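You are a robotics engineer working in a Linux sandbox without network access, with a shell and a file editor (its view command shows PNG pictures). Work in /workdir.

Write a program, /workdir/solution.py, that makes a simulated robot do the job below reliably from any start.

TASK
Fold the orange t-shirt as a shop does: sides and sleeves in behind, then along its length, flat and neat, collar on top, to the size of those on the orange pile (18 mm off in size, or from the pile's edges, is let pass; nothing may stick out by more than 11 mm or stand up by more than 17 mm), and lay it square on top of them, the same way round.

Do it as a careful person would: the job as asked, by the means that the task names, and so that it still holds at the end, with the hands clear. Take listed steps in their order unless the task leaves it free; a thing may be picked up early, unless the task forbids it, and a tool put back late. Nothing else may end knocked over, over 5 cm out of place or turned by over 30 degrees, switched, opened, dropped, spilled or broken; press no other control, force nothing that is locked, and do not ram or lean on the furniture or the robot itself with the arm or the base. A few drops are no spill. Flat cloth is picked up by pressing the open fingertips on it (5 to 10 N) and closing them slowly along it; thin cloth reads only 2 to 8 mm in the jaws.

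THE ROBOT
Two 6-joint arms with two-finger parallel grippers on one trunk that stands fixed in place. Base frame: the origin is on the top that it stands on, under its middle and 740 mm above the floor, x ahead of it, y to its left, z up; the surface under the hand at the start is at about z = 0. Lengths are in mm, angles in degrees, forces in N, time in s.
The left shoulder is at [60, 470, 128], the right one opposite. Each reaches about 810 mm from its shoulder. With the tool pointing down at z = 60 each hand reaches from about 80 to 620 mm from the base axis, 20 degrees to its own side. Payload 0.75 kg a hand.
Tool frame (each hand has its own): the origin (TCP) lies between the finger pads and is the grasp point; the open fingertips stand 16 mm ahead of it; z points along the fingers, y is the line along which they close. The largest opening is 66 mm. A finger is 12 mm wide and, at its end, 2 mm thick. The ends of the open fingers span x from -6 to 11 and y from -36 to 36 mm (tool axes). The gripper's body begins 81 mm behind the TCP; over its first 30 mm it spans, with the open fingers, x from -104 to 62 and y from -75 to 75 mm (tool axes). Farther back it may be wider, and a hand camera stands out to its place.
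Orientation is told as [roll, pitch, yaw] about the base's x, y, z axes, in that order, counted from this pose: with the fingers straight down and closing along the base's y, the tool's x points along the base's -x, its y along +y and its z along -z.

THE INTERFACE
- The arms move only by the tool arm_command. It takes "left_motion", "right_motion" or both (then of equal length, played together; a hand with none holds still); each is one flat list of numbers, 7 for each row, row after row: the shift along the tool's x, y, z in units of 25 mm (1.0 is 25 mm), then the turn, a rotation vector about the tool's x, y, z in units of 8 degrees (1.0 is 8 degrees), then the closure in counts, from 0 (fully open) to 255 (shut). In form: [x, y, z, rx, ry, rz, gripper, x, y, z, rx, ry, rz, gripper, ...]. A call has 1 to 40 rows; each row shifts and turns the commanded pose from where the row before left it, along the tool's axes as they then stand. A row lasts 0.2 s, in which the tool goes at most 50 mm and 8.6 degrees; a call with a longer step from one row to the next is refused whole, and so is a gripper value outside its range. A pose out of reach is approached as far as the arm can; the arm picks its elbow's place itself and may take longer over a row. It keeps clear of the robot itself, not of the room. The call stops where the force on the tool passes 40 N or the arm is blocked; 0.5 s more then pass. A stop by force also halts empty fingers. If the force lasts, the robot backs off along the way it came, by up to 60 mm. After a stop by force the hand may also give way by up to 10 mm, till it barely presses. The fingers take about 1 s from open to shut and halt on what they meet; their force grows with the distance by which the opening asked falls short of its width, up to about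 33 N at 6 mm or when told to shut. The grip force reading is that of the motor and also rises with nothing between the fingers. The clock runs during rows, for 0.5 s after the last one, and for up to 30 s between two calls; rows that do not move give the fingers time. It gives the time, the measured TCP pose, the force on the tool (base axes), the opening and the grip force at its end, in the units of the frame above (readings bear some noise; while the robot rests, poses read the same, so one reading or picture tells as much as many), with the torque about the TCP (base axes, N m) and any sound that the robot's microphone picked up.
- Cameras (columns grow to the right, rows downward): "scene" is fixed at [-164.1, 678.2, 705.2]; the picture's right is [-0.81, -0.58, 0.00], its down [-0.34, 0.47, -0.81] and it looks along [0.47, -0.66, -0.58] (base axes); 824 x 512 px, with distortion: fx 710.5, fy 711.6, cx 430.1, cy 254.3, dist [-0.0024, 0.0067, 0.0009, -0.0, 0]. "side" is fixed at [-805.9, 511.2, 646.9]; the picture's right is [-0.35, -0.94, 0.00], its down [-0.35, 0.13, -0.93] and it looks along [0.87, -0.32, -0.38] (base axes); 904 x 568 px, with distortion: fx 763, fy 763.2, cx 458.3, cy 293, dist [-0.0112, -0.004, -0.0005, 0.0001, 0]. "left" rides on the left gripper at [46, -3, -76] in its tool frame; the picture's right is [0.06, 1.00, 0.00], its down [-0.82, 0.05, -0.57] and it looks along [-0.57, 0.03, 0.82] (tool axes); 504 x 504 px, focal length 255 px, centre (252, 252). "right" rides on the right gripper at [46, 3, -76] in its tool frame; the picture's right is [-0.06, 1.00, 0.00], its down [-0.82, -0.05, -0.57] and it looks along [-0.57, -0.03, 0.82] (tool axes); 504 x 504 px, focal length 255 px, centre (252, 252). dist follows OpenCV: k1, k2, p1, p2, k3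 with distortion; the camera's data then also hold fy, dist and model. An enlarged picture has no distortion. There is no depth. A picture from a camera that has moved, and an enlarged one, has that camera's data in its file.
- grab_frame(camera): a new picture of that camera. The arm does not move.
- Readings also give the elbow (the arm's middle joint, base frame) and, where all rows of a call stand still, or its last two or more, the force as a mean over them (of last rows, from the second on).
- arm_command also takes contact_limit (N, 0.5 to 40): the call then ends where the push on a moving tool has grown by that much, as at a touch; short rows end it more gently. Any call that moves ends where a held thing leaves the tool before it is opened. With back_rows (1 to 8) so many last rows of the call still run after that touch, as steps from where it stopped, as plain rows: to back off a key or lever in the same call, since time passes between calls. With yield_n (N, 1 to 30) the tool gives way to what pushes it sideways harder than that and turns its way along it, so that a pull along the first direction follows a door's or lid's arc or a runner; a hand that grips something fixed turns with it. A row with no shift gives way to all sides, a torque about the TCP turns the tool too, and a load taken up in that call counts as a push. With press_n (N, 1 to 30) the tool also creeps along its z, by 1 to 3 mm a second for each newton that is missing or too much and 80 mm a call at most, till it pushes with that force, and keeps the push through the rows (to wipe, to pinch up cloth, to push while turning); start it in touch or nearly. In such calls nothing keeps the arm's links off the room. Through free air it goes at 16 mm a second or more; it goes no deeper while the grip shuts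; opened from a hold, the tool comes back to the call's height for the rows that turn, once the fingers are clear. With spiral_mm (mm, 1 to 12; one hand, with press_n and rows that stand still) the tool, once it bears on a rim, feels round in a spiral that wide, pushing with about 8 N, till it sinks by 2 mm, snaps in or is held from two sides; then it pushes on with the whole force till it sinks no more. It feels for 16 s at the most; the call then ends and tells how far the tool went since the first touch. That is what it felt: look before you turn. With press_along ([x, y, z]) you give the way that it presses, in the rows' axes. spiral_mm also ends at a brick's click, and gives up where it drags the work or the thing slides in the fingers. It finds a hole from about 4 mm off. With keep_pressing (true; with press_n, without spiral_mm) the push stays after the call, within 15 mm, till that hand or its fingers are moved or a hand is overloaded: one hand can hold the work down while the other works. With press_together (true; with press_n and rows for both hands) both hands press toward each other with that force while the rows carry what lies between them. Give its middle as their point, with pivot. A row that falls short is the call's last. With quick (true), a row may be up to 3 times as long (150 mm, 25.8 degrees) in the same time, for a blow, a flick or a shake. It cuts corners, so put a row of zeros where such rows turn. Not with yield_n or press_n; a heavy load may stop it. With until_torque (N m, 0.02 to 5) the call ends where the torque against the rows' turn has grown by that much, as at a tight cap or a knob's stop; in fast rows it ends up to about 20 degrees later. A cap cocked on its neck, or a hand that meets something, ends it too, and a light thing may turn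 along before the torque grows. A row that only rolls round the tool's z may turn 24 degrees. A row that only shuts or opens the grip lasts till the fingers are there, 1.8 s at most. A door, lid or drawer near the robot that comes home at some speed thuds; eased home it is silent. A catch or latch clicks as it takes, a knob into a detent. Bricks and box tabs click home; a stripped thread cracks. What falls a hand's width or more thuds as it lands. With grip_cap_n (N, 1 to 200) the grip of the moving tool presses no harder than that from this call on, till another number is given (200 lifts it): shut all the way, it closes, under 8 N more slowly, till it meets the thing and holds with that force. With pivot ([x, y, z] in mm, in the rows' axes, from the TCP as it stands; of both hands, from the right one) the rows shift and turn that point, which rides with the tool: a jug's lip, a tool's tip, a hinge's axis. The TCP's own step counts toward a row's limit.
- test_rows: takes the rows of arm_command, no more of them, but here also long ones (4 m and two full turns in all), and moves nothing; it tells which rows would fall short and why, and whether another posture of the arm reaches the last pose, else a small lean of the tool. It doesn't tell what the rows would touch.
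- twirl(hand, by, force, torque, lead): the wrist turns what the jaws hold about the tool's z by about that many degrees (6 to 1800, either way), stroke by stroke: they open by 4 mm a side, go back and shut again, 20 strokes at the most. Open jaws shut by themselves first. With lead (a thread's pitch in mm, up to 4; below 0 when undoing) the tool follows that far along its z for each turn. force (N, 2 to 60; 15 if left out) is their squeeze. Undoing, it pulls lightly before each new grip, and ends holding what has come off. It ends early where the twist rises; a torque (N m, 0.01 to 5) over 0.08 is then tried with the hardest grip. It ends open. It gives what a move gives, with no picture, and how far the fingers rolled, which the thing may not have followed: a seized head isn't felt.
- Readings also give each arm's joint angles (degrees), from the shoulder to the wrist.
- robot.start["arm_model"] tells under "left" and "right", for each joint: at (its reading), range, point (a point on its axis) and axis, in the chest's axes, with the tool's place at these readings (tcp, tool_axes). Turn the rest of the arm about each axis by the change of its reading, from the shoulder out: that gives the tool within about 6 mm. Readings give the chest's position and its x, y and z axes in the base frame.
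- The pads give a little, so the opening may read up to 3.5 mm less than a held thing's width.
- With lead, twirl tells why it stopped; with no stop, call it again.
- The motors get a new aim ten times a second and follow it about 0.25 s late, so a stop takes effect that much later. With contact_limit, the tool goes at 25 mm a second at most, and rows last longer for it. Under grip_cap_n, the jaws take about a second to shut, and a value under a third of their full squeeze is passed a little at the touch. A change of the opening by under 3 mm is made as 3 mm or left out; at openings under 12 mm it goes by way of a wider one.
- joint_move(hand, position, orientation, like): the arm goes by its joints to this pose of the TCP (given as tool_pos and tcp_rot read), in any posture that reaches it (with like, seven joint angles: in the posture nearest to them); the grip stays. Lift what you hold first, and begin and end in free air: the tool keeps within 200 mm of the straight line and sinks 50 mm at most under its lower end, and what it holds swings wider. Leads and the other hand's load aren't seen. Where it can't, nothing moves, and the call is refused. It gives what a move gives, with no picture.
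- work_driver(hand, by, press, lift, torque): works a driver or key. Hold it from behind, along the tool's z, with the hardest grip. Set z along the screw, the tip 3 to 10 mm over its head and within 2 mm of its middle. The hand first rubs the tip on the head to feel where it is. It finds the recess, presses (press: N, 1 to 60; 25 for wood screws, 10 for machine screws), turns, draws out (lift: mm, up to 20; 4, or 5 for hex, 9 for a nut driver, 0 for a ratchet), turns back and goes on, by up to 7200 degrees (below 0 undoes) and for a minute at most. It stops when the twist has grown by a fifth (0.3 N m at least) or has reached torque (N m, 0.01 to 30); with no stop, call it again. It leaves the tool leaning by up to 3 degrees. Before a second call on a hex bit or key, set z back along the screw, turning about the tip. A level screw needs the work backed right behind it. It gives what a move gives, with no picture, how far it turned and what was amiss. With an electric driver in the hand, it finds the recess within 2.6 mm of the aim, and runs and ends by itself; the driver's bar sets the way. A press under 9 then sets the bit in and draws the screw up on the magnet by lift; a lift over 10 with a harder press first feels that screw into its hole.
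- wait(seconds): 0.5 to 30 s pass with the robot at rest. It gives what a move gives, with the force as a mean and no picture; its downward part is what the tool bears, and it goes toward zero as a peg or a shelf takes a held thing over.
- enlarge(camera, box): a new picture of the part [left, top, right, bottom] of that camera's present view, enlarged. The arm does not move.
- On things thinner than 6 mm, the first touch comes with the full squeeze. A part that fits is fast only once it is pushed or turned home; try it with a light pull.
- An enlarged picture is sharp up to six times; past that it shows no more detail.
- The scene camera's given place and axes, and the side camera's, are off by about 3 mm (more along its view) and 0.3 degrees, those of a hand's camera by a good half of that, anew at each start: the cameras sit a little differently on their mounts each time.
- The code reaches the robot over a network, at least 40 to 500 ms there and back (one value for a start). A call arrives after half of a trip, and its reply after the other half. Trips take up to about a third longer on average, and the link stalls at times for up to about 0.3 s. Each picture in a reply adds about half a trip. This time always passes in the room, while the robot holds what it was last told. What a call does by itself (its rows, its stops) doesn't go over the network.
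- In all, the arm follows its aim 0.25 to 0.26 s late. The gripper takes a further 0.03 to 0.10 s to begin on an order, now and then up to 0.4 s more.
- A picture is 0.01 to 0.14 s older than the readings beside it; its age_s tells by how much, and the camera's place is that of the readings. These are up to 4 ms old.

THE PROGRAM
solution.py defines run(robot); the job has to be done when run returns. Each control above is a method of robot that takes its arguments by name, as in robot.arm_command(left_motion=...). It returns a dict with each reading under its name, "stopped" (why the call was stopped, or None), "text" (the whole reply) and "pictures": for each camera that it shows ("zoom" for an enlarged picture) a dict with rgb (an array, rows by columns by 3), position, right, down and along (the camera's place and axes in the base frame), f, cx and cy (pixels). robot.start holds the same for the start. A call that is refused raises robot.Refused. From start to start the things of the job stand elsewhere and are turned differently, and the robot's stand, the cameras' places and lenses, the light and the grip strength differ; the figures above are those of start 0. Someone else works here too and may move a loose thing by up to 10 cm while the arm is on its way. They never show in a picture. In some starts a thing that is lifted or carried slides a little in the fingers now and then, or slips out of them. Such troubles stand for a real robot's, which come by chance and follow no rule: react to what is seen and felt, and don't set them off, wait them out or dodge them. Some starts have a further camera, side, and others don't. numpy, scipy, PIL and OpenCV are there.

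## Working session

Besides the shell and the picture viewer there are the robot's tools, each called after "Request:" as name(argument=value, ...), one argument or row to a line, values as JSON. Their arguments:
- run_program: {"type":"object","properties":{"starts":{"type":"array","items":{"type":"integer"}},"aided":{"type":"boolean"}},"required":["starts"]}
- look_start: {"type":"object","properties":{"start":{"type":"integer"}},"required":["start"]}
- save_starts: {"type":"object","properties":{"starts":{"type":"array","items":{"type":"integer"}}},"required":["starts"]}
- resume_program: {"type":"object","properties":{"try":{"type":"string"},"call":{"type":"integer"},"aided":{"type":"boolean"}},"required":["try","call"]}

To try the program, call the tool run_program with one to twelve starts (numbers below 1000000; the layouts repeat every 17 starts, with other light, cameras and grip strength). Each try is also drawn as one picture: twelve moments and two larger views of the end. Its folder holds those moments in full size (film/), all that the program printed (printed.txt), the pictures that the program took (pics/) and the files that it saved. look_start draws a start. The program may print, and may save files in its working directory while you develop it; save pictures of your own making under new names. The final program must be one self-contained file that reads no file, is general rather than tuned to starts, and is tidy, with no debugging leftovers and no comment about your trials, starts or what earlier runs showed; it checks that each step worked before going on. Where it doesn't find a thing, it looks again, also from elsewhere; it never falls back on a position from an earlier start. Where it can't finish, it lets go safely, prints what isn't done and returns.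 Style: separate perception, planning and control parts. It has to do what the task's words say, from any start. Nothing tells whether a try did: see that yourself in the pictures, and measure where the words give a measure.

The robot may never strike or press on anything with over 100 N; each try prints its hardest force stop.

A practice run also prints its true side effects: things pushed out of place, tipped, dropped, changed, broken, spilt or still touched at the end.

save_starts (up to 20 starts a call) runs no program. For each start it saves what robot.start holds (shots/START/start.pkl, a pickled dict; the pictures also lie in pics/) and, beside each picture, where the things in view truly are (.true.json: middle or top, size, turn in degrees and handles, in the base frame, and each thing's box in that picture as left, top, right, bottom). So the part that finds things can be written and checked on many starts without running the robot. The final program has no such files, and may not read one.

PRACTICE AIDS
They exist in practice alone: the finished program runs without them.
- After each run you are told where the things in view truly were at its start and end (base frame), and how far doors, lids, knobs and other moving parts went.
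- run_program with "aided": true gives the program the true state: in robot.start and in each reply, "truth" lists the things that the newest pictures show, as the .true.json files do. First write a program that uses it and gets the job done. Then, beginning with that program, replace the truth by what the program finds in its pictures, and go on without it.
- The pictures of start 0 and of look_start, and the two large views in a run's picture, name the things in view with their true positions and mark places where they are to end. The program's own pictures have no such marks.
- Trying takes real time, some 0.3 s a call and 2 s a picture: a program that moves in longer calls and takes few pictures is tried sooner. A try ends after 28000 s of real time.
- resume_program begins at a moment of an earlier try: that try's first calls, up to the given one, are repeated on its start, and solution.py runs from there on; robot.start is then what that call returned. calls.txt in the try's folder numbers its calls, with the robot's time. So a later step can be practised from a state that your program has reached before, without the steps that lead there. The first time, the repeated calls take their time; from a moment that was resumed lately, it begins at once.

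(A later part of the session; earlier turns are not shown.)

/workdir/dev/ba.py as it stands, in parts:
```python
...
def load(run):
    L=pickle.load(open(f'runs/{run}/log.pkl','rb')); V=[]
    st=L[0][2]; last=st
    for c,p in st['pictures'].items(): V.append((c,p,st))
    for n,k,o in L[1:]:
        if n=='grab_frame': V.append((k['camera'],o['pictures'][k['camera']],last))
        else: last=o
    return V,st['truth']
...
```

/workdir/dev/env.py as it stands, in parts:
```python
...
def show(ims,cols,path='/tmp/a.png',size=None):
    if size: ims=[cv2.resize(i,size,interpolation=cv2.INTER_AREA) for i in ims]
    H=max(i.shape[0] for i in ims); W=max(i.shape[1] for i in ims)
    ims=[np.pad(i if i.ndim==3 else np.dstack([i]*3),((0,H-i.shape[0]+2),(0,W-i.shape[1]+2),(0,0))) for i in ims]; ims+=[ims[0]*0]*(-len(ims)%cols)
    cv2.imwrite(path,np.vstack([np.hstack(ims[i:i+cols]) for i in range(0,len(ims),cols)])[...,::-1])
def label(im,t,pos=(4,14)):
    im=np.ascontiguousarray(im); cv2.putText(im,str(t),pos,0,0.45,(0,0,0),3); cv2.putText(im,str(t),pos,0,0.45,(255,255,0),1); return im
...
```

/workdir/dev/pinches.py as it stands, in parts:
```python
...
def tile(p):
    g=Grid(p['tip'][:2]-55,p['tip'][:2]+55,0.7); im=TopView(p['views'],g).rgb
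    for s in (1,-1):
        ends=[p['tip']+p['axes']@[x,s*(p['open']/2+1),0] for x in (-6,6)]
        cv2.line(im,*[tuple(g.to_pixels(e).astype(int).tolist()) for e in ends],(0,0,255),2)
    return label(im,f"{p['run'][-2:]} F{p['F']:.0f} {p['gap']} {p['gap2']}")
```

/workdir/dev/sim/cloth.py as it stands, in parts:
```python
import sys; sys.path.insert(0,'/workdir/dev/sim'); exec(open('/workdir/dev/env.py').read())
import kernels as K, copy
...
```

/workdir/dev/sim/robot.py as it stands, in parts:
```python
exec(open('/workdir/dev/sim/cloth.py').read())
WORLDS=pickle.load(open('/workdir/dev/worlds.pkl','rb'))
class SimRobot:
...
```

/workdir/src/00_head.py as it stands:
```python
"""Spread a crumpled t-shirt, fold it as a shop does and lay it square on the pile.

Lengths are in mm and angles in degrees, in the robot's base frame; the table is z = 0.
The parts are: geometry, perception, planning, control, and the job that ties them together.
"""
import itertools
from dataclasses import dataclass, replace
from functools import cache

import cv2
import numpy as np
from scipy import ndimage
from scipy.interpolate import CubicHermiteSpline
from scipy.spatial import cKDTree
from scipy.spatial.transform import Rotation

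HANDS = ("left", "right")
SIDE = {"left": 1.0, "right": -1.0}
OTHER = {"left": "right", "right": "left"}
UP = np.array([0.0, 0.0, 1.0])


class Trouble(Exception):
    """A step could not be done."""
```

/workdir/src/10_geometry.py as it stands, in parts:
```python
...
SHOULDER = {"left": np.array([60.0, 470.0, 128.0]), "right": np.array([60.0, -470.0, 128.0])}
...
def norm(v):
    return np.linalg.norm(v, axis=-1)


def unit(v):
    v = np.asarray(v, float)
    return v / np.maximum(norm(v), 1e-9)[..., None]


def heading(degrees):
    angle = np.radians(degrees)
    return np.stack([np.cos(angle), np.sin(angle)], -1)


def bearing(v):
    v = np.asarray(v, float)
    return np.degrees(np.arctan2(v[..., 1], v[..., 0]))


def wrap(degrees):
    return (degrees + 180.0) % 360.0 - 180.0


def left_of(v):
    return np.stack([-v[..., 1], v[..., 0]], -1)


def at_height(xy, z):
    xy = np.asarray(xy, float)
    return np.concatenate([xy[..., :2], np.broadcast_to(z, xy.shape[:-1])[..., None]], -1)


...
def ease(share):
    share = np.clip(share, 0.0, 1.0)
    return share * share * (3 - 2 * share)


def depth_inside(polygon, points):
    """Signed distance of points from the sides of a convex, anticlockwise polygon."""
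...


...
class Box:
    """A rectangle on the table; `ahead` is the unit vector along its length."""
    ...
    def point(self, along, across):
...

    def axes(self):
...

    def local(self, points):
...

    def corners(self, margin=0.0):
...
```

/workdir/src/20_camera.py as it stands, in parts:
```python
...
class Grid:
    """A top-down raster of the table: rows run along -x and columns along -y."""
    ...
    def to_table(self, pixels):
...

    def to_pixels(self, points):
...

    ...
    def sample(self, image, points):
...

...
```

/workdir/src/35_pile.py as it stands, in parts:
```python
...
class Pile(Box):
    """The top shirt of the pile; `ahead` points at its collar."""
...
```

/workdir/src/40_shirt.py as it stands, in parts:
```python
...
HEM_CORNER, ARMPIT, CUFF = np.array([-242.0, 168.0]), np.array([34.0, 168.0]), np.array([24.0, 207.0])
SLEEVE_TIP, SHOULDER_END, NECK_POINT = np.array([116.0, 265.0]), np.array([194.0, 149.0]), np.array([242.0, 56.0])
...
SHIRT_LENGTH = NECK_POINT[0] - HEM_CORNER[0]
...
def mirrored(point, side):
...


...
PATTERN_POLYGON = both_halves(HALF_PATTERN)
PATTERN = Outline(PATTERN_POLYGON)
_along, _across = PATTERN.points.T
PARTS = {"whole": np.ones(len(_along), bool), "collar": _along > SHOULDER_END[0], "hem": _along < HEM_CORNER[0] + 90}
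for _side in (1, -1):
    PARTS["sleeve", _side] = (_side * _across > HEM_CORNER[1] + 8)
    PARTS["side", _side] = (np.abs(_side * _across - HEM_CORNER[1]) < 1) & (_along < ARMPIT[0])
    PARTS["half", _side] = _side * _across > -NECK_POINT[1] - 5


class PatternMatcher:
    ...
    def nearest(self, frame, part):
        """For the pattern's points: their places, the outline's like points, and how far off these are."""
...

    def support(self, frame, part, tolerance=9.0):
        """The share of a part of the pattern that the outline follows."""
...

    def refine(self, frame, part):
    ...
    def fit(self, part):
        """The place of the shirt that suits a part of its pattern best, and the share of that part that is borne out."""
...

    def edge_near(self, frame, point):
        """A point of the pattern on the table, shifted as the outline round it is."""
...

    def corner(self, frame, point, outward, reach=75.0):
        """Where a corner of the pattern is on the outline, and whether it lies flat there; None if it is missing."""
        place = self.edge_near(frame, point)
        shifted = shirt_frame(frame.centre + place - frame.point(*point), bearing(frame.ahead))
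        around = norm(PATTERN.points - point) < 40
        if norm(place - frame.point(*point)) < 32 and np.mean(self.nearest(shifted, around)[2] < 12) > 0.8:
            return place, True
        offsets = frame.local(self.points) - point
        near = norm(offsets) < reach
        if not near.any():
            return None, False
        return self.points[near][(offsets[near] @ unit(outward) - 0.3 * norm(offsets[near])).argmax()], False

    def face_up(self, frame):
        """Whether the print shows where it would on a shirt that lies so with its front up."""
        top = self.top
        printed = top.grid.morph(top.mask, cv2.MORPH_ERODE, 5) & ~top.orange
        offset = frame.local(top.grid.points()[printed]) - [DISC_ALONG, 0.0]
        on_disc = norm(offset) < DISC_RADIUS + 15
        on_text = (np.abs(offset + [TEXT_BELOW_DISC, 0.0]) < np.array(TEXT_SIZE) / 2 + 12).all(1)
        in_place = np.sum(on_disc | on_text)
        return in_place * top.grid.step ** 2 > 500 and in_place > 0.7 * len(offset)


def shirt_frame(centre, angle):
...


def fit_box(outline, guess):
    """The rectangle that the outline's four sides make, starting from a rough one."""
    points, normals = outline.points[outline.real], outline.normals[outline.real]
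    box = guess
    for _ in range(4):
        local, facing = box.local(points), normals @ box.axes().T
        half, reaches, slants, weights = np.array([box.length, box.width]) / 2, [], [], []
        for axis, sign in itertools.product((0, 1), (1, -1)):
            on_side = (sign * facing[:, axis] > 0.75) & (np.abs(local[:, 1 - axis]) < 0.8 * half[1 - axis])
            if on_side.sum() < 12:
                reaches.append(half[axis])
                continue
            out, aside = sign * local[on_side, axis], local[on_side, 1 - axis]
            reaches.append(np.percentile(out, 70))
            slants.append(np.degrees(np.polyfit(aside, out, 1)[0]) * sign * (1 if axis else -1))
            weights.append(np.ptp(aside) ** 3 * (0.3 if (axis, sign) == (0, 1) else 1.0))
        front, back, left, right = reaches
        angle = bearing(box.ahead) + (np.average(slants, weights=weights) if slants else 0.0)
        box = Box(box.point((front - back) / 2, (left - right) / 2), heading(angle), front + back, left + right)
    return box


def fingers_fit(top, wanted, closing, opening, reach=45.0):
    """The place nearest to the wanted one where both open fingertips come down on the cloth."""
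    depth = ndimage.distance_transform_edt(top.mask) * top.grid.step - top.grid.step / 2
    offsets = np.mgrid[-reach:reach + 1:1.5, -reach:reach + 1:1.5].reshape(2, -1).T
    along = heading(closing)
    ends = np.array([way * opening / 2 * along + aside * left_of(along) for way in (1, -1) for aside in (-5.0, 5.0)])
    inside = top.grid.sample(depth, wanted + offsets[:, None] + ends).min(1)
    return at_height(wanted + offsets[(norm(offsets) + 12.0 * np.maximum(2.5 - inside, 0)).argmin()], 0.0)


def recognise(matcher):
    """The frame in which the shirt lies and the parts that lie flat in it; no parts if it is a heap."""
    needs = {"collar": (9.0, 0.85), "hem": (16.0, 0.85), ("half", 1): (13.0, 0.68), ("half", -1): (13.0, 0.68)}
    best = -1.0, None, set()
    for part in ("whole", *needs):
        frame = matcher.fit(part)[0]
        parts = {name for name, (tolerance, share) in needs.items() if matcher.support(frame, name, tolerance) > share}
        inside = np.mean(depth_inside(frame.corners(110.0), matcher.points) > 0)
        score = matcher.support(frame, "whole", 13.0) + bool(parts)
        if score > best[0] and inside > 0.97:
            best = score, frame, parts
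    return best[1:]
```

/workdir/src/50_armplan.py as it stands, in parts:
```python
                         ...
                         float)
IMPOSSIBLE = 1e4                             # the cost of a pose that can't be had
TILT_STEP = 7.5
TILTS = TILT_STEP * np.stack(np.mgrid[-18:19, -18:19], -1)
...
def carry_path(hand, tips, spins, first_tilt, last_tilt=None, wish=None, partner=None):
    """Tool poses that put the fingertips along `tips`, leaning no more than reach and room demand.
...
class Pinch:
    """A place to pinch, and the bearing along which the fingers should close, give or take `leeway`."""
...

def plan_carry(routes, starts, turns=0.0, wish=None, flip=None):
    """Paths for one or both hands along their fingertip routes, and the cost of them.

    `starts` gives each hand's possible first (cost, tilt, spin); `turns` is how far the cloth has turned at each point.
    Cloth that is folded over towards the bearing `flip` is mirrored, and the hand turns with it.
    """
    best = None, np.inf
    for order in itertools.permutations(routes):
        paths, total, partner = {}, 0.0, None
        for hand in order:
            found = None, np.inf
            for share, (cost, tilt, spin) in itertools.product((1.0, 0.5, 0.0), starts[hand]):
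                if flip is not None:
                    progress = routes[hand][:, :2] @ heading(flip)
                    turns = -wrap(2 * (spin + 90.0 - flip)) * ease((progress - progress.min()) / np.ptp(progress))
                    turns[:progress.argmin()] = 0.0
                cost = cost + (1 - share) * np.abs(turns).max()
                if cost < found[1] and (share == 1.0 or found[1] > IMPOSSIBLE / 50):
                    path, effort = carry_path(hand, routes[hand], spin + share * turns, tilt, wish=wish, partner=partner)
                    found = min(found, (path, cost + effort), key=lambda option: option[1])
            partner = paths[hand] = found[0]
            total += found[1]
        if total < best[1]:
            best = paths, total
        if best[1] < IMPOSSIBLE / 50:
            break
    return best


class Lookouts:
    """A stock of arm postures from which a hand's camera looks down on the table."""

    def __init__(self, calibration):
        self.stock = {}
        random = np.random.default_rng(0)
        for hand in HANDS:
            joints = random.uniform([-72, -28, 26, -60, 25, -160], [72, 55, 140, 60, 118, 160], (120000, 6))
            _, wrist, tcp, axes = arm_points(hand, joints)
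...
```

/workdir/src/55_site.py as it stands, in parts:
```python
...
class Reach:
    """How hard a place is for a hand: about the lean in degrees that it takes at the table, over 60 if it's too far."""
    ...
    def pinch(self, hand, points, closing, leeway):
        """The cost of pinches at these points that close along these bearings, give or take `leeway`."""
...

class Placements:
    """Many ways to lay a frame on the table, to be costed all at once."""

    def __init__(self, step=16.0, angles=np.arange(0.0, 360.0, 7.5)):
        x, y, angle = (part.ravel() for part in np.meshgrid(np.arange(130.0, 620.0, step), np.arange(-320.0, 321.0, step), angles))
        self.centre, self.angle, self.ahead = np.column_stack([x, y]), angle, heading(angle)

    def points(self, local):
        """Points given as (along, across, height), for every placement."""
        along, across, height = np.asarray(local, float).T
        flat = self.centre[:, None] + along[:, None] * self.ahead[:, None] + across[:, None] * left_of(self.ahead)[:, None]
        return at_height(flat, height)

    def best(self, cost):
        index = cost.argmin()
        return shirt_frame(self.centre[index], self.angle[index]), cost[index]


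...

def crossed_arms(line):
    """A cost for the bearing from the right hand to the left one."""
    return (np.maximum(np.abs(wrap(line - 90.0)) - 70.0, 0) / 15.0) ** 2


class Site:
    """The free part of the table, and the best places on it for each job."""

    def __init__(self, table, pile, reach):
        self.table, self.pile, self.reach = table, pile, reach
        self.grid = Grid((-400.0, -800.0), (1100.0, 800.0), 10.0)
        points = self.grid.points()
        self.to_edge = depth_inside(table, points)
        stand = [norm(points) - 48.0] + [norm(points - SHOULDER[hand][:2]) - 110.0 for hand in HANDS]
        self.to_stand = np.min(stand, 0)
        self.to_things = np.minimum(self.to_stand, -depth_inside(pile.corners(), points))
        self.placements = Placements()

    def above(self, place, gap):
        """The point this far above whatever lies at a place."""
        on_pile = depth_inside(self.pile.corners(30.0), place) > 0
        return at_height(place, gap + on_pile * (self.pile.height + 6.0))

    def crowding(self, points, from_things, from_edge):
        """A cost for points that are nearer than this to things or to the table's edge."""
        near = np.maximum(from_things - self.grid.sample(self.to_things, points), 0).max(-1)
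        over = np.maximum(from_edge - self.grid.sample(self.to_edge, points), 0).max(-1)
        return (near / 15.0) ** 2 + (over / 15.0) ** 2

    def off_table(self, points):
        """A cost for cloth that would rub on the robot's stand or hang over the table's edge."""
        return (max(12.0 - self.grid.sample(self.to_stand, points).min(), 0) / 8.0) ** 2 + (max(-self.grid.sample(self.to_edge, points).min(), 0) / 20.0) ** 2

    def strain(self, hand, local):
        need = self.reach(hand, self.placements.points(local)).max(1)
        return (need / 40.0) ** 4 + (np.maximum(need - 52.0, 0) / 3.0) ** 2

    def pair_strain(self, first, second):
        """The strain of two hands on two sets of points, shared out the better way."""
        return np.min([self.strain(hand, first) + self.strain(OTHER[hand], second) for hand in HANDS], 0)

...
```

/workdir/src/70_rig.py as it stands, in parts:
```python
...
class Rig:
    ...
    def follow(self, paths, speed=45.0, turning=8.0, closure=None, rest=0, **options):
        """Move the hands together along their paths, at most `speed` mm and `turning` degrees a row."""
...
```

View /tmp/b.png

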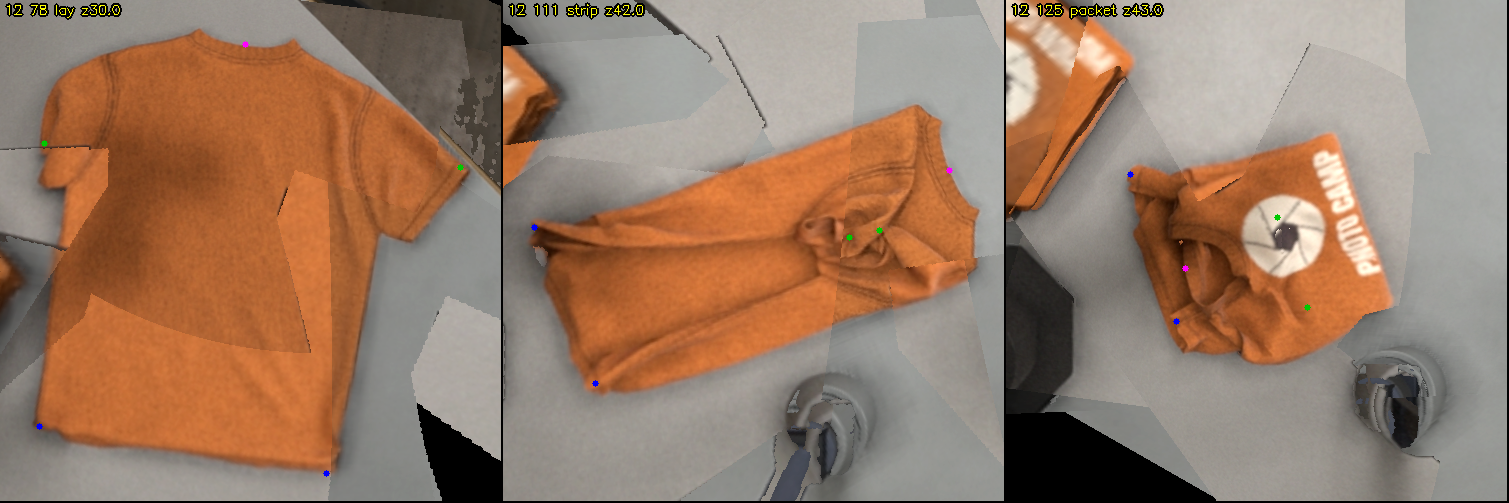

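```bash
cd /workdir; python3 - <<'E'
import re
def sub(path,old,new,count=1):
    s=open(path).read(); assert old in s,(path,old[:60]); open(path,'w').write(s.replace(old,new,count))
sub('src/00_head.py','from scipy.interpolate import CubicHermiteSpline\n','')
sub('src/10_geometry.py','''def unit(v):''','''def dot(a, b):
    return np.sum(a * b, -1)


def unit(v):''')
open('src/10_geometry.py','a').write('''
    def covering(self, step=50.0):
        """A raster of places on the rectangle."""
        along, across = (np.linspace(-size / 2, size / 2, int(size / step) + 2) for size in (self.length, self.width))
        return self.point(*np.meshgrid(along, across)).reshape(-1, 2)

    def gap(self, other):
        """The room between two rectangles, or between arrays of them; negative where they overlap."""
        gaps = []
        for axis in (self.ahead, left_of(self.ahead), other.ahead, left_of(other.ahead)):
            spans = (np.abs(dot(box.ahead, axis)) * box.length + np.abs(dot(left_of(box.ahead), axis)) * box.width
                     for box in (self, other))
            gaps.append(np.abs(dot(other.centre - self.centre, axis)) - sum(spans) / 2)
        return np.max(gaps, 0)

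    def offset_from(self, other):
        """The distance between two rectangles' middles, and the angle from the other to this one."""
        return norm(self.centre - other.centre), wrap(bearing(self.ahead) - bearing(other.ahead))
''')
s=open('src/50_armplan.py').read()
a=s.index('def plan_carry('); b=s.index('class Lookouts')
s=s[:a]+'''def plan_carry(routes, starts, turns=0.0, wish=None):
    """Paths for one or both hands along their fingertip routes, and the cost of them.

    `starts` gives each hand's possible first (cost, tilt, spin); `turns` is how far the cloth has turned at each point.
    """
    best = None, np.inf
    if not all(starts.values()):
        return best
    for order in itertools.permutations(routes):
        paths, total, partner = {}, 0.0, None
        for hand in order:
            found = None, np.inf
            for share, (cost, tilt, spin) in itertools.product((1.0, 0.5, 0.0), starts[hand]):
                cost = cost + (1 - share) * np.abs(turns).max()
                if cost < found[1] and (share == 1.0 or found[1] > AWKWARD):
                    path, effort = carry_path(hand, routes[hand], spin + share * turns, tilt, wish=wish, partner=partner)
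                    found = min(found, (path, cost + effort), key=lambda option: option[1])
            partner = paths[hand] = found[0]
            total += found[1]
        if total < best[1]:
            best = paths, total
        if best[1] < AWKWARD:
            break
    return best


'''+s[b:]
s=s.replace("IMPOSSIBLE = 1e4                             # the cost of a pose that can't be had\n","AWKWARD, IMPOSSIBLE = 200.0, 1e4             # the costs of a path near the arms' limits, and of one beyond them\n")
open('src/50_armplan.py','w').write(s)

s=open('src/40_shirt.py').read()
s=s[:s.index('def fit_box(')]+s[s.index('def fingers_fit('):s.index('def recognise(')]
s=s.replace('''"collar": _along > SHOULDER_END[0], "hem"''','''"collar": (_along > SHOULDER_END[0]) & (np.abs(_across) < 130),\n         "hem"''')
s=s.replace('''    PARTS["sleeve", _side] = (_side * _across > HEM_CORNER[1] + 8)
    PARTS["side", _side] = (np.abs(_side * _across - HEM_CORNER[1]) < 1) & (_along < ARMPIT[0])
    PARTS["half", _side] = _side * _across > -NECK_POINT[1] - 5
''','''    PARTS["half", _side] = _side * _across > -NECK_POINT[1] - 5
    PARTS["shoulder", _side] = PARTS["half", _side] & (_along > CUFF[0] - 1)
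''')
s+='''def recognise(matcher):
    """The frame in which the shirt lies, and the parts that lie flat in it, each with the frame that suits it best."""
    needs = {"collar": (8.0, 0.88), "hem": (14.0, 0.85), ("shoulder", 1): (10.0, 0.8), ("shoulder", -1): (10.0, 0.8)}
    best = -1.0, None, {}
    for anchor in ("whole", ("half", 1), ("half", -1), *needs):
        frame, parts = matcher.fit(anchor)[0], {}
        for name, (tolerance, share) in needs.items():
            own, middle = matcher.refine(frame, name), PATTERN.points[PARTS[name]].mean(0)
            if (matcher.support(own, name, tolerance) > share and norm(own.point(*middle) - frame.point(*middle)) < 35.0
                    and abs(own.offset_from(frame)[1]) < 14.0):
                parts[name] = own
        inside = np.mean(depth_inside(frame.corners(110.0), matcher.points) > 0)
        score = matcher.support(frame, "whole", 13.0) + bool(parts) + 0.1 * len(parts)
        if score > best[0] and inside > 0.97:
            best = score, frame, parts
    return best[1:]
'''
open('src/40_shirt.py','w').write(s)
E
cat > src/52_routes.py <<'E'

# =============================================================================
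# Planning: where to hold the shirt, and the fingertips' routes
# =============================================================================

OPENING = 33.0                               # of the fingers, for a pinch
PACKET_LENGTH, PACKET_WIDTH = 244.0, 215.0   # a folded shirt, as on the pile
PILE_HEIGHT = 42.0
SIDE_ALLOWANCE = 9.0                         # a fold comes to lie so far outside the pinches that made it
TAUT = 4.0                                   # each hand draws so much outward to keep the cloth between them straight


@dataclass(frozen=True, eq=False)
class Hold:
    """Two places in the pattern by which the shirt is taken up, and how it is laid down from them."""
    grips: np.ndarray
    way: np.ndarray                          # the direction in which the hands draw it out
    depth: float                             # how far it hangs down
    closing: float                           # the fingers close along this bearing in the pattern ...
    leeway: float                            # ... give or take so much


def pair(along, across):
    return np.array([(along, across), (along, -across)])


CREASE = PACKET_WIDTH / 2 - SIDE_ALLOWANCE
BY_SLEEVES = Hold(pair(111.0, 236.0), np.array([1.0, 0.0]), 353.0, 0.0, 75.0)
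BY_HEM = Hold(pair(-221.0, 153.0), np.array([-1.0, 0.0]), 463.0, 0.0, 30.0)
BY_SIDE = {side: Hold(mirrored([(203.0, CREASE), (-230.0, CREASE)], side), np.array([0.0, side]),
                      SLEEVE_TIP[1] + CREASE, 90.0, 15.0) for side in (1, -1)}
BY_WAIST = Hold(pair(-5.0, 58.0), np.array([-1.0, 0.0]), 247.0, 0.0, 15.0)
FLAP_DEPTH = SLEEVE_TIP[1] - CREASE


@dataclass
class Grasp:
    """Where a hold's grips lie on the table, and the bearing along which the fingers close there."""
    hold: Hold
    points: np.ndarray
    closing: float

    def pinches(self, hand):
        """The pinches for both hands, when `hand` takes the first grip."""
        return {who: Pinch(point, self.closing, self.hold.leeway) for who, point in zip((hand, OTHER[hand]), self.points)}

    def tips(self, hand):
        return dict(zip((hand, OTHER[hand]), self.points))

    def turned_over(self):
        return replace(self, points=self.points[::-1])


def grasp_at(top, hold, frame, places):
    closing = bearing(frame.ahead) + hold.closing
    return Grasp(hold, np.array([fingers_fit(top, place, closing, OPENING) for place in places]), closing)


def corner_grasp(matcher, frame, hold, corner, outward):
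    """The grasp at a corner of the pattern and at its twin on the other side; None if one is missing."""
    places = []
    for side, grip in zip((1, -1), hold.grips):
        place = matcher.corner(frame, mirrored(corner, side), mirrored(outward, side))
        if place is None:
            return None
        places.append(place + (grip - mirrored(corner, side)) @ frame.axes())
    return grasp_at(matcher.top, hold, frame, places)


def spreading_grasps(matcher, frame, parts):
    """The grasps that bring a shirt with these flat parts nearer to lying flat with its front up."""
    grasps = []
    hem = corner_grasp(matcher, parts["hem"], BY_HEM, HEM_CORNER, (-1.0, 1.0)) if "hem" in parts else None
    if hem:
        grasps.append(hem if matcher.face_up(parts["hem"]) else hem.turned_over())
    upper = [own for name, own in parts.items() if name != "hem"]
    sleeves = corner_grasp(matcher, upper[-1], BY_SLEEVES, SLEEVE_TIP, (0.2, 1.0)) if upper else None
    if sleeves:
        grasps += [sleeves, sleeves.turned_over()]
    return grasps


def first_side_grasps(matcher, parts):
    """The grasps along the creases of a shirt that lies flat, for either side."""
    grasps = []
    for hold in BY_SIDE.values():
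        shoulder, hem = hold.grips
        places = parts["collar"].point(*shoulder), parts["hem"].point(*hem)
        grasps.append(grasp_at(matcher.top, hold, shirt_frame(places[0], bearing(places[0] - places[1])), places))
    return grasps


def laying_routes(tips, ends, way, depth, run_up, floor=0.0, peel=None, lift=14, descent=10):
    """Routes that lift the cloth till it hangs free, then draw it along `way` while they lower it to `ends`.

    With `peel` the hands first rise to the full height while they go along that vector.
    Returns the routes, and how far the line between the hands has turned at each of their points.
    """
    hands, way = list(tips), at_height(way, 0.0)
    first, last = np.array([tips[hand] for hand in hands]), np.array([ends[hand] for hand in hands])
    start, end = first.mean(0), last.mean(0)
    first_arm, last_arm = first[0] - start, last[0] - end
    top = at_height(end - way * (depth + run_up), floor + depth + V['clear'])
    share = np.linspace(0.0, 1.0, lift + 1)
    if peel is None:
        rising = start + (top - start) * np.column_stack([share, share, np.sin(share * np.pi / 2)])
        turning = ease(share * 1.15)
    else:
        peeled = at_height(start[:2] + peel, depth)
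        rising = np.vstack([np.linspace(start, peeled, lift // 2 + 1),
                            peeled + (top - peeled) * np.column_stack([share, share, ease(2.5 * share)])[2::2]])
        turning = np.r_[np.zeros(lift // 2 + 1), ease(share[2::2])]
    middle = np.vstack([rising, np.linspace(top, end, descent + 1)[1:]])
    facing = SIDE[hands[0]] * 90.0
    turn_by = (wrap(bearing(last_arm) - facing) - wrap(bearing(first_arm) - facing)) * (len(hands) - 1)
    turns = np.r_[turning, np.ones(descent)] * turn_by
    settled = ease(np.arange(len(middle)) / 5.0)
    length = norm(first_arm[:2]) + settled * (norm(last_arm[:2]) - norm(first_arm[:2]))
    arms = at_height(heading(bearing(first_arm) + turns) * length[:, None], first_arm[2] + settled * (last_arm[2] - first_arm[2]))
    return {hand: middle + sign * arms for hand, sign in zip(hands, (1, -1))}, turns


def tucking_routes(tips, way, count=8):
    """Routes that lift a crease till the flap beyond it hangs free, and lay it back with the flap underneath."""
    middle, routes = np.mean(list(tips.values()), 0), {}
    for hand, tip in tips.items():
        taut = tip + TAUT * unit(tip - middle)
        top = taut + at_height(-way * V['tuck_in'], V['tuck_up'])
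        routes[hand] = np.vstack([np.linspace(tip, top, count + 1), np.linspace(top, taut + at_height(way * V['tuck_out'], V['side_z']), count + 1)[1:]])
    return routes
E
python3 - <<'E'
s=open('/workdir/src/40_shirt.py').read()
a=s.index('    def corner(self'); b=s.index('    def face_up(')
s=s[:a]+'''    def corner(self, frame, point, outward, reach=75.0):
        """Where a corner of the pattern is on the outline, flat or crumpled; None if it is missing."""
        place = self.edge_near(frame, point)
        shifted = shirt_frame(frame.centre + place - frame.point(*point), bearing(frame.ahead))
        around = norm(PATTERN.points - point) < 40
        if norm(place - frame.point(*point)) < 32 and np.mean(self.nearest(shifted, around)[2] < 12) > 0.8:
            return place
        offsets = frame.local(self.points) - point
        near = norm(offsets) < reach
        if not near.any():
            return None
        return self.points[near][(offsets[near] @ unit(outward) - 0.3 * norm(offsets[near])).argmax()]

'''+s[b:]
open('/workdir/src/40_shirt.py','w').write(s)
s=open('/workdir/dev/old/55_site.py').read()
s=s[:s.index('class Placements:')]+'''def crossed_arms(line):
    """A cost for the bearing from the right hand to the left one."""
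    return (np.maximum(np.abs(wrap(line - 90.0)) - 70.0, 0) / 15.0) ** 2


class Placements:
    """Many ways to lay a frame on the table, to be costed all at once."""

    def __init__(self, reach, centres, angles):
        self.reach = reach
        self.centre, self.angle = np.repeat(centres, len(angles), 0), np.tile(angles, len(centres))
        self.ahead = heading(self.angle)

    def points(self, local):
        """Points given as (along, across, height), for every placement."""
        along, across, height = np.asarray(local, float).T
        flat = self.centre[:, None] + along[:, None] * self.ahead[:, None] + across[:, None] * left_of(self.ahead)[:, None]
        return at_height(flat, height)

    def best(self, cost):
        index = cost.argmin()
        return shirt_frame(self.centre[index], self.angle[index]), cost[index]

    def strain(self, hand, local):
        """The cost of reaching all of these points."""
        need = self.reach(hand, self.points(local)).max(1)
        return (need / 40.0) ** 4 + (np.maximum(need - 52.0, 0) / 3.0) ** 2

    def crossing(self, hand, grips):
        """The cost of crossed arms when `hand` has the first of two grips."""
        return crossed_arms(self.angle + bearing(SIDE[hand] * (grips[0] - grips[1])))

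    def drawing(self, hand, grips, way, depth, floor=0.0):
        """The cost of drawing out cloth along `way` that `hand` holds at the first grip, the other hand at the second."""
        return self.crossing(hand, grips) + sum(
            self.strain(who, [(*(grip - way * part * depth), floor + 20 + part * depth) for part in (0, 0.5, 1)]) / 2
            for who, grip in zip((hand, OTHER[hand]), grips))


class Site:
    """The free part of the table, and the best places on it for each job."""

    def __init__(self, table, pile, reach):
        self.table, self.pile, self.reach = table, pile, reach
        self.grid = Grid((-400.0, -800.0), (1100.0, 800.0), 10.0)
        points = self.grid.points()
        self.to_edge = depth_inside(table, points)
        self.to_stand = np.min([norm(points) - 48.0] + [norm(points - SHOULDER[hand][:2]) - 110.0 for hand in HANDS], 0)
        self.to_things = np.minimum(self.to_stand, -depth_inside(pile.corners(), points))
        self.placements = Placements(reach, np.mgrid[130:620:16.0, -320:321:16.0].reshape(2, -1).T, np.arange(0.0, 360.0, 7.5))
        self.on_left = "left" if pile.ahead[0] > 0 else "right"      # the hand that has the shirt's left over the pile

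    def above(self, place, gap):
        """The point this far above whatever lies at a place."""
        on_pile = depth_inside(self.pile.corners(30.0), place) > 0
        return at_height(place, gap + on_pile * (PILE_HEIGHT + 6.0))

    def crowding(self, points, from_things, from_edge):
        """A cost for points that are nearer than this to things or to the table's edge."""
        near = np.maximum(from_things - self.grid.sample(self.to_things, points), 0).max(-1)
        over = np.maximum(from_edge - self.grid.sample(self.to_edge, points), 0).max(-1)
        return (near / 15.0) ** 2 + (over / 15.0) ** 2

    def cloth_cost(self, along=(-np.inf, np.inf), across=(-np.inf, np.inf), from_things=18.0):
        """The cost of crowding the part of the flat shirt that lies within these limits."""
        cloth = np.vstack([PATTERN.points[::10], PATTERN_POLYGON, 0.8 * PATTERN.points[::16]])
        cloth = np.clip(cloth, *np.array([along, across]).T)
        return self.crowding(self.placements.points(at_height(cloth, 0.0)), from_things, -5.0)

    @cache
    def taking_cost(self, hold, hand):
        """How ill each placement suits this hold, with `hand` at its first grip."""
        cost = self.placements.crossing(hand, hold.grips)
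        for who, grip in zip((hand, OTHER[hand]), hold.grips):
            points = self.placements.points([at_height(grip, 0.0)])
            cost = cost + self.reach.pinch(who, points[:, 0], self.placements.angle + hold.closing, hold.leeway)
            cost = cost + self.crowding(points, 45.0, 35.0)
        return cost

    @cache
    def laying_cost(self, hold, hand):
        """How ill each placement suits laying the shirt there by this hold, and the steps that follow."""
        cost = self.placements.drawing(hand, hold.grips, hold.way, hold.depth + 20.0)
        if hold is BY_SLEEVES:
            onward = [self.taking_cost(BY_HEM, who) for who in HANDS]
            return cost + self.cloth_cost(along=(-np.inf, 150.0)) + np.min(onward, 0)
        if hold is BY_HEM:
            onward = [self.taking_cost(side, who) + np.minimum(self.tucking_cost(side, who), self.relaying_cost(side, who))
                      for side in BY_SIDE.values() for who in HANDS]
            return cost + 1.5 * self.cloth_cost(across=(-235.0, 235.0)) + np.min(onward, 0)
        return cost + self.finishing_cost(hold)

    def relaying_cost(self, hold, hand):
        """The cost of folding the first side in by laying the whole shirt elsewhere."""
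        return self.laying_cost(hold, hand).min() + V['relay']

    @cache
    def tucking_cost(self, hold, hand):
        """The cost of folding the first side in where the shirt lies."""
        return self.placements.drawing(hand, hold.grips, hold.way, FLAP_DEPTH) + self.finishing_cost(hold)

    @cache
    def finishing_cost(self, first):
        """How ill each placement suits the steps after the fold that this hold makes."""
        side = int(first.way[1])
        second = BY_SIDE[-side]
        tucking = [self.taking_cost(second, hand) + self.placements.drawing(hand, second.grips, second.way, FLAP_DEPTH) for hand in HANDS]
        across = sorted((side * PACKET_WIDTH / 2, -side * 235.0))
        return 2.0 * self.cloth_cost(across=across) + np.min(tucking, 0) + self.strip_cost()

    @cache
    def strip_cost(self):
        """How ill each placement suits the last fold, with the pile moved beside it."""
        places = self.placements
        cost = self.taking_cost(BY_WAIST, self.on_left) + 2.0 * self.cloth_cost(across=(-PACKET_WIDTH / 2, PACKET_WIDTH / 2))
        cost = cost + places.drawing(self.on_left, BY_WAIST.grips, BY_WAIST.way / 2, BY_WAIST.depth)
        cost = cost + (wrap(places.angle - bearing(self.pile.ahead)) / 60.0) ** 2
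        good = np.argsort(cost)[:2500]
        strips = Box(places.centre[good, None], places.ahead[good, None], SHIRT_LENGTH + 20.0, PACKET_WIDTH + 20.0)
        staging = np.full(len(cost), 200.0)
        staging[good] = self.staging_costs(strips).min(1)
        return cost + staging

    @cache
    def stagings(self):
        """The best places for the pile to have the shirt laid on it with both hands: middles and costs."""
        pile = self.pile
        shifts = np.mgrid[-420:421:15.0, -420:421:15.0].reshape(2, -1).T
        places = Placements(self.reach, pile.point(*shifts.T), [bearing(pile.ahead)])
        grips = pair(-PACKET_LENGTH / 2 + 15.0, BY_WAIST.grips[0, 1])
        cost = 2.0 * places.drawing(self.on_left, grips, BY_WAIST.way, BY_WAIST.depth + 30.0, PILE_HEIGHT)
        cost += np.abs(shifts).sum(1) / 120.0 + 1.5 * (norm(shifts) > 0) + np.minimum(np.abs(shifts).min(1) / 50.0, 1.0)
        rim = places.points(at_height(pile.local(pile.covering()), 0.0))[..., :2]
        room = np.minimum(self.grid.sample(self.to_stand, rim) - 15.0, self.grid.sample(self.to_edge, rim) - 10.0).min(1)
        cost += (np.minimum(room - min(room[norm(shifts).argmin()], 0.0), 0.0) / 8.0) ** 2
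        best = np.argsort(cost)[:300]
        return places.centre[best], cost[best]

    def staging_costs(self, strip):
        """The costs of those places when the pile has to get there past a strip."""
        centres, cost = self.stagings()
        room = np.min([strip.gap(replace(self.pile, centre=centres + part * (self.pile.centre - centres))) for part in (0, 0.3, 0.6)], 0)
        return cost + (np.maximum(20.0 - room, 0) / 6.0) ** 2

    def staging(self, strip):
        return replace(self.pile, centre=self.stagings()[0][self.staging_costs(strip).argmin()])

    def grasp_cost(self, grasp, hand):
        cost = sum(pinch.cost(who) for who, pinch in grasp.pinches(hand).items())
        return cost + crossed_arms(bearing(SIDE[hand] * (grasp.points[0] - grasp.points[1]))) + self.crowding(grasp.points, 25.0, 15.0)

    def for_shaking_out(self, span, depth=350.0):
        """Where to lay cloth held at two far corners: their middle and the way to draw it."""
        places, half = self.placements, span / 2
        cloth = [(0, across, 0) for across in np.linspace(-half, half, 7)]
        cloth += [(-part * depth, across * half, 0) for part in (0.35, 0.7, 1.0) for across in np.linspace(-1, 1, 5) * (1.05 - 0.45 * part)]
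        cost = self.crowding(places.points(cloth), 10.0, 0.0) / 4
        cost += self.crowding(places.points([(-0.85 * depth, across, 0) for across in (-170, 0, 170)]), 40.0, 35.0) / 2
        cost += np.min([places.strain(hand, [(-10, half, 10), (-300, 130, 10)]) + places.strain(OTHER[hand], [(-10, -half, 10), (-300, -130, 10)])
                        + places.drawing(hand, pair(0.0, half), np.array([1.0, 0.0]), depth) for hand in HANDS], 0)
        return places.best(cost)[0]

    def for_drawing_out(self, hand, length=560.0):
        """Where to draw out cloth that hangs from one hand: the place of its tail and the way to go."""
        places, run = self.placements, length - 70.0
        cost = places.strain(hand, [(0, 0, length + 30), (run / 2, 0, length / 2), (run, 0, 80)]) / 2
        cost += places.strain(OTHER[hand], [(-20, 0, 10), (60, 60, 10), (60, -60, 10), (140, 0, 10)]) * 3
        cost += self.crowding(places.points([(along, 0, 0) for along in (0, 80, 160)]), 110.0, 100.0) / 6
        cost += self.crowding(places.points([(along, 0, 0) for along in np.linspace(200, run, 5)]), 50.0, 60.0) / 40
        cost += 2.0 * (1 - SIDE[hand] * places.ahead[:, 1]) ** 2
        return places.best(cost)[0]
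'''
open('/workdir/src/55_site.py','w').write(s)
E
echo > src/57_moves.py; echo > src/80_job.py
cat > /tmp/p.py <<'E'
exec(open('/workdir/dev/env.py').read())
W=pickle.load(open('/workdir/dev/worlds.pkl','rb')); V=dict(relay=3.); reach=Reach(); ims=[]
g=Grid((-120,-620),(800,620),4.)
for s in range(17):
    t=time.time(); table,pc,pa,heap=W[s]; pile=Pile(np.array(pc,float),heading(pa) if np.ndim(pa)==0 else np.array(pa),244.,215.,41.); site=Site(table,pile,reach); P=site.placements
    im=np.where((depth_inside(table,g.points())>0)[...,None],(150,150,150),(60,60,60)).astype('u1'); im[g.sample(site.to_stand,site.grid.to_table(site.grid.to_pixels(g.points())))*0+site.grid.sample(site.to_stand,g.points())<0]=0
    poly=lambda p,c,t=1:cv2.polylines(im,[g.to_pixels(p).round().astype(np.int32)],True,c,t)
    poly(pile.corners(),(255,120,0),2)
    sl=[round(site.laying_cost(BY_SLEEVES,h).min()) for h in HANDS]; hm=[P.best(site.laying_cost(BY_HEM,h)) for h in HANDS]
    sd=[(P.best(site.laying_cost(BY_SIDE[k],h)),k,h) for k in(1,-1) for h in HANDS]; (f,c),k,h=min(sd,key=lambda o:o[0][1])
    strip=replace(f,width=215.); G=site.staging(strip); poly(strip.corners(),(0,255,0),2); poly(G.corners(),(255,255,0),2)
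    for (fr,_),col in zip(hm,((0,0,255),(255,0,255))): poly(fr.point(*PATTERN_POLYGON.T),col)
    ims.append(label(im,s))
    print(s,'sleeve',sl,'hem',[(round(c),round(float(bearing(f.ahead)))) for f,c in hm],'side',[round(o[0][1]) for o in sd],'strip',f.centre,round(float(bearing(f.ahead))),'stage',pile.local(G.centre).round(),round(site.staging_costs(strip).min(),1),round(site.stagings()[1][0],1),round(time.time()-t))
show(ims,5)
E
python3 /tmp/p.py
```

```text
0 sleeve [0, 1] hem [(19, -22), (11, -158)] side [12, 5, 10, 14] strip [402.  96.] -60 stage [  0. 135.] 3.4 3.4 5
1 sleeve [2, 1] hem [(22, -15), (21, 150)] side [6, 10, 11, 11] strip [226. -32.] 105 stage [ 0. 90.] 3.1 3.1 5
2 sleeve [0, 1] hem [(24, 0), (15, -165)] side [18, 7, 12, 72] strip [402. 112.] -53 stage [135.  -0.] 3.4 3.0 5
3 sleeve [5, 0] hem [(25, 0), (23, 158)] side [9, 16, 14, 14] strip [210.  16.] 112 stage [-45. 180.] 5.2 4.2 5
4 sleeve [4, 0] hem [(24, -8), (19, 172)] side [9, 20, 23, 19] strip [226. -32.] 105 stage [-240.   90.] 6.6 6.4 5
5 sleeve [0, 0] hem [(17, -8), (26, -158)] side [10, 7, 20, 18] strip [ 338. -160.] -128 stage [ 0. 60.] 2.8 2.7 5
6 sleeve [3, 0] hem [(19, 15), (15, 158)] side [8, 12, 14, 46] strip [242. -32.] 120 stage [-45. 210.] 5.4 4.4 5
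7 sleeve [0, 0] hem [(16, 23), (15, 158)] side [9, 11, 26, 171] strip [258. -64.] 120 stage [-225.  165.] 6.6 6.2 5
8 sleeve [0, 0] hem [(15, -8), (24, 158)] side [11, 5, 35, 31] strip [418. -64.] -128 stage [ 0. 90.] 2.7 2.7 5
9 sleeve [0, 0] hem [(18, 23), (15, 142)] side [10, 10, 14, 204] strip [402.  64.] -38 stage [ 60. 210.] 5.6 5.5 5
10 sleeve [0, 0] hem [(17, 23), (13, 158)] side [9, 8, 25, 117] strip [ 402. -112.] -128 stage [  0. 225.] 4.8 4.6 5
11 sleeve [9, 1] hem [(28, -15), (27, -158)] side [34, 9, 58, 31] strip [ 402. -112.] -135 stage [0. 0.] 2.5 2.5 5
12 sleeve [2, 0] hem [(20, 0), (17, 165)] side [9, 13, 17, 39] strip [258. -16.] 120 stage [-300.  135.] 7.1 6.9 5
13 sleeve [0, 1] hem [(21, -22), (14, -165)] side [12, 6, 15, 14] strip [434.  16.] -38 stage [0. 0.] 3.0 3.0 5
14 sleeve [4, 0] hem [(27, -8), (21, 165)] side [11, 90, 28, 60] strip [210.  16.] 112 stage [-285.  195.] 7.9 7.8 5
15 sleeve [0, 0] hem [(18, 15), (14, -150)] side [10, 9, 17, 204] strip [418.  64.] -45 stage [ 15. 270.] 5.2 5.2 5
16 sleeve [3, 0] hem [(19, 7), (15, 158)] side [8, 12, 12, 16] strip [242. -32.] 112 stage [-120.  180.] 6.0 4.9 5
```

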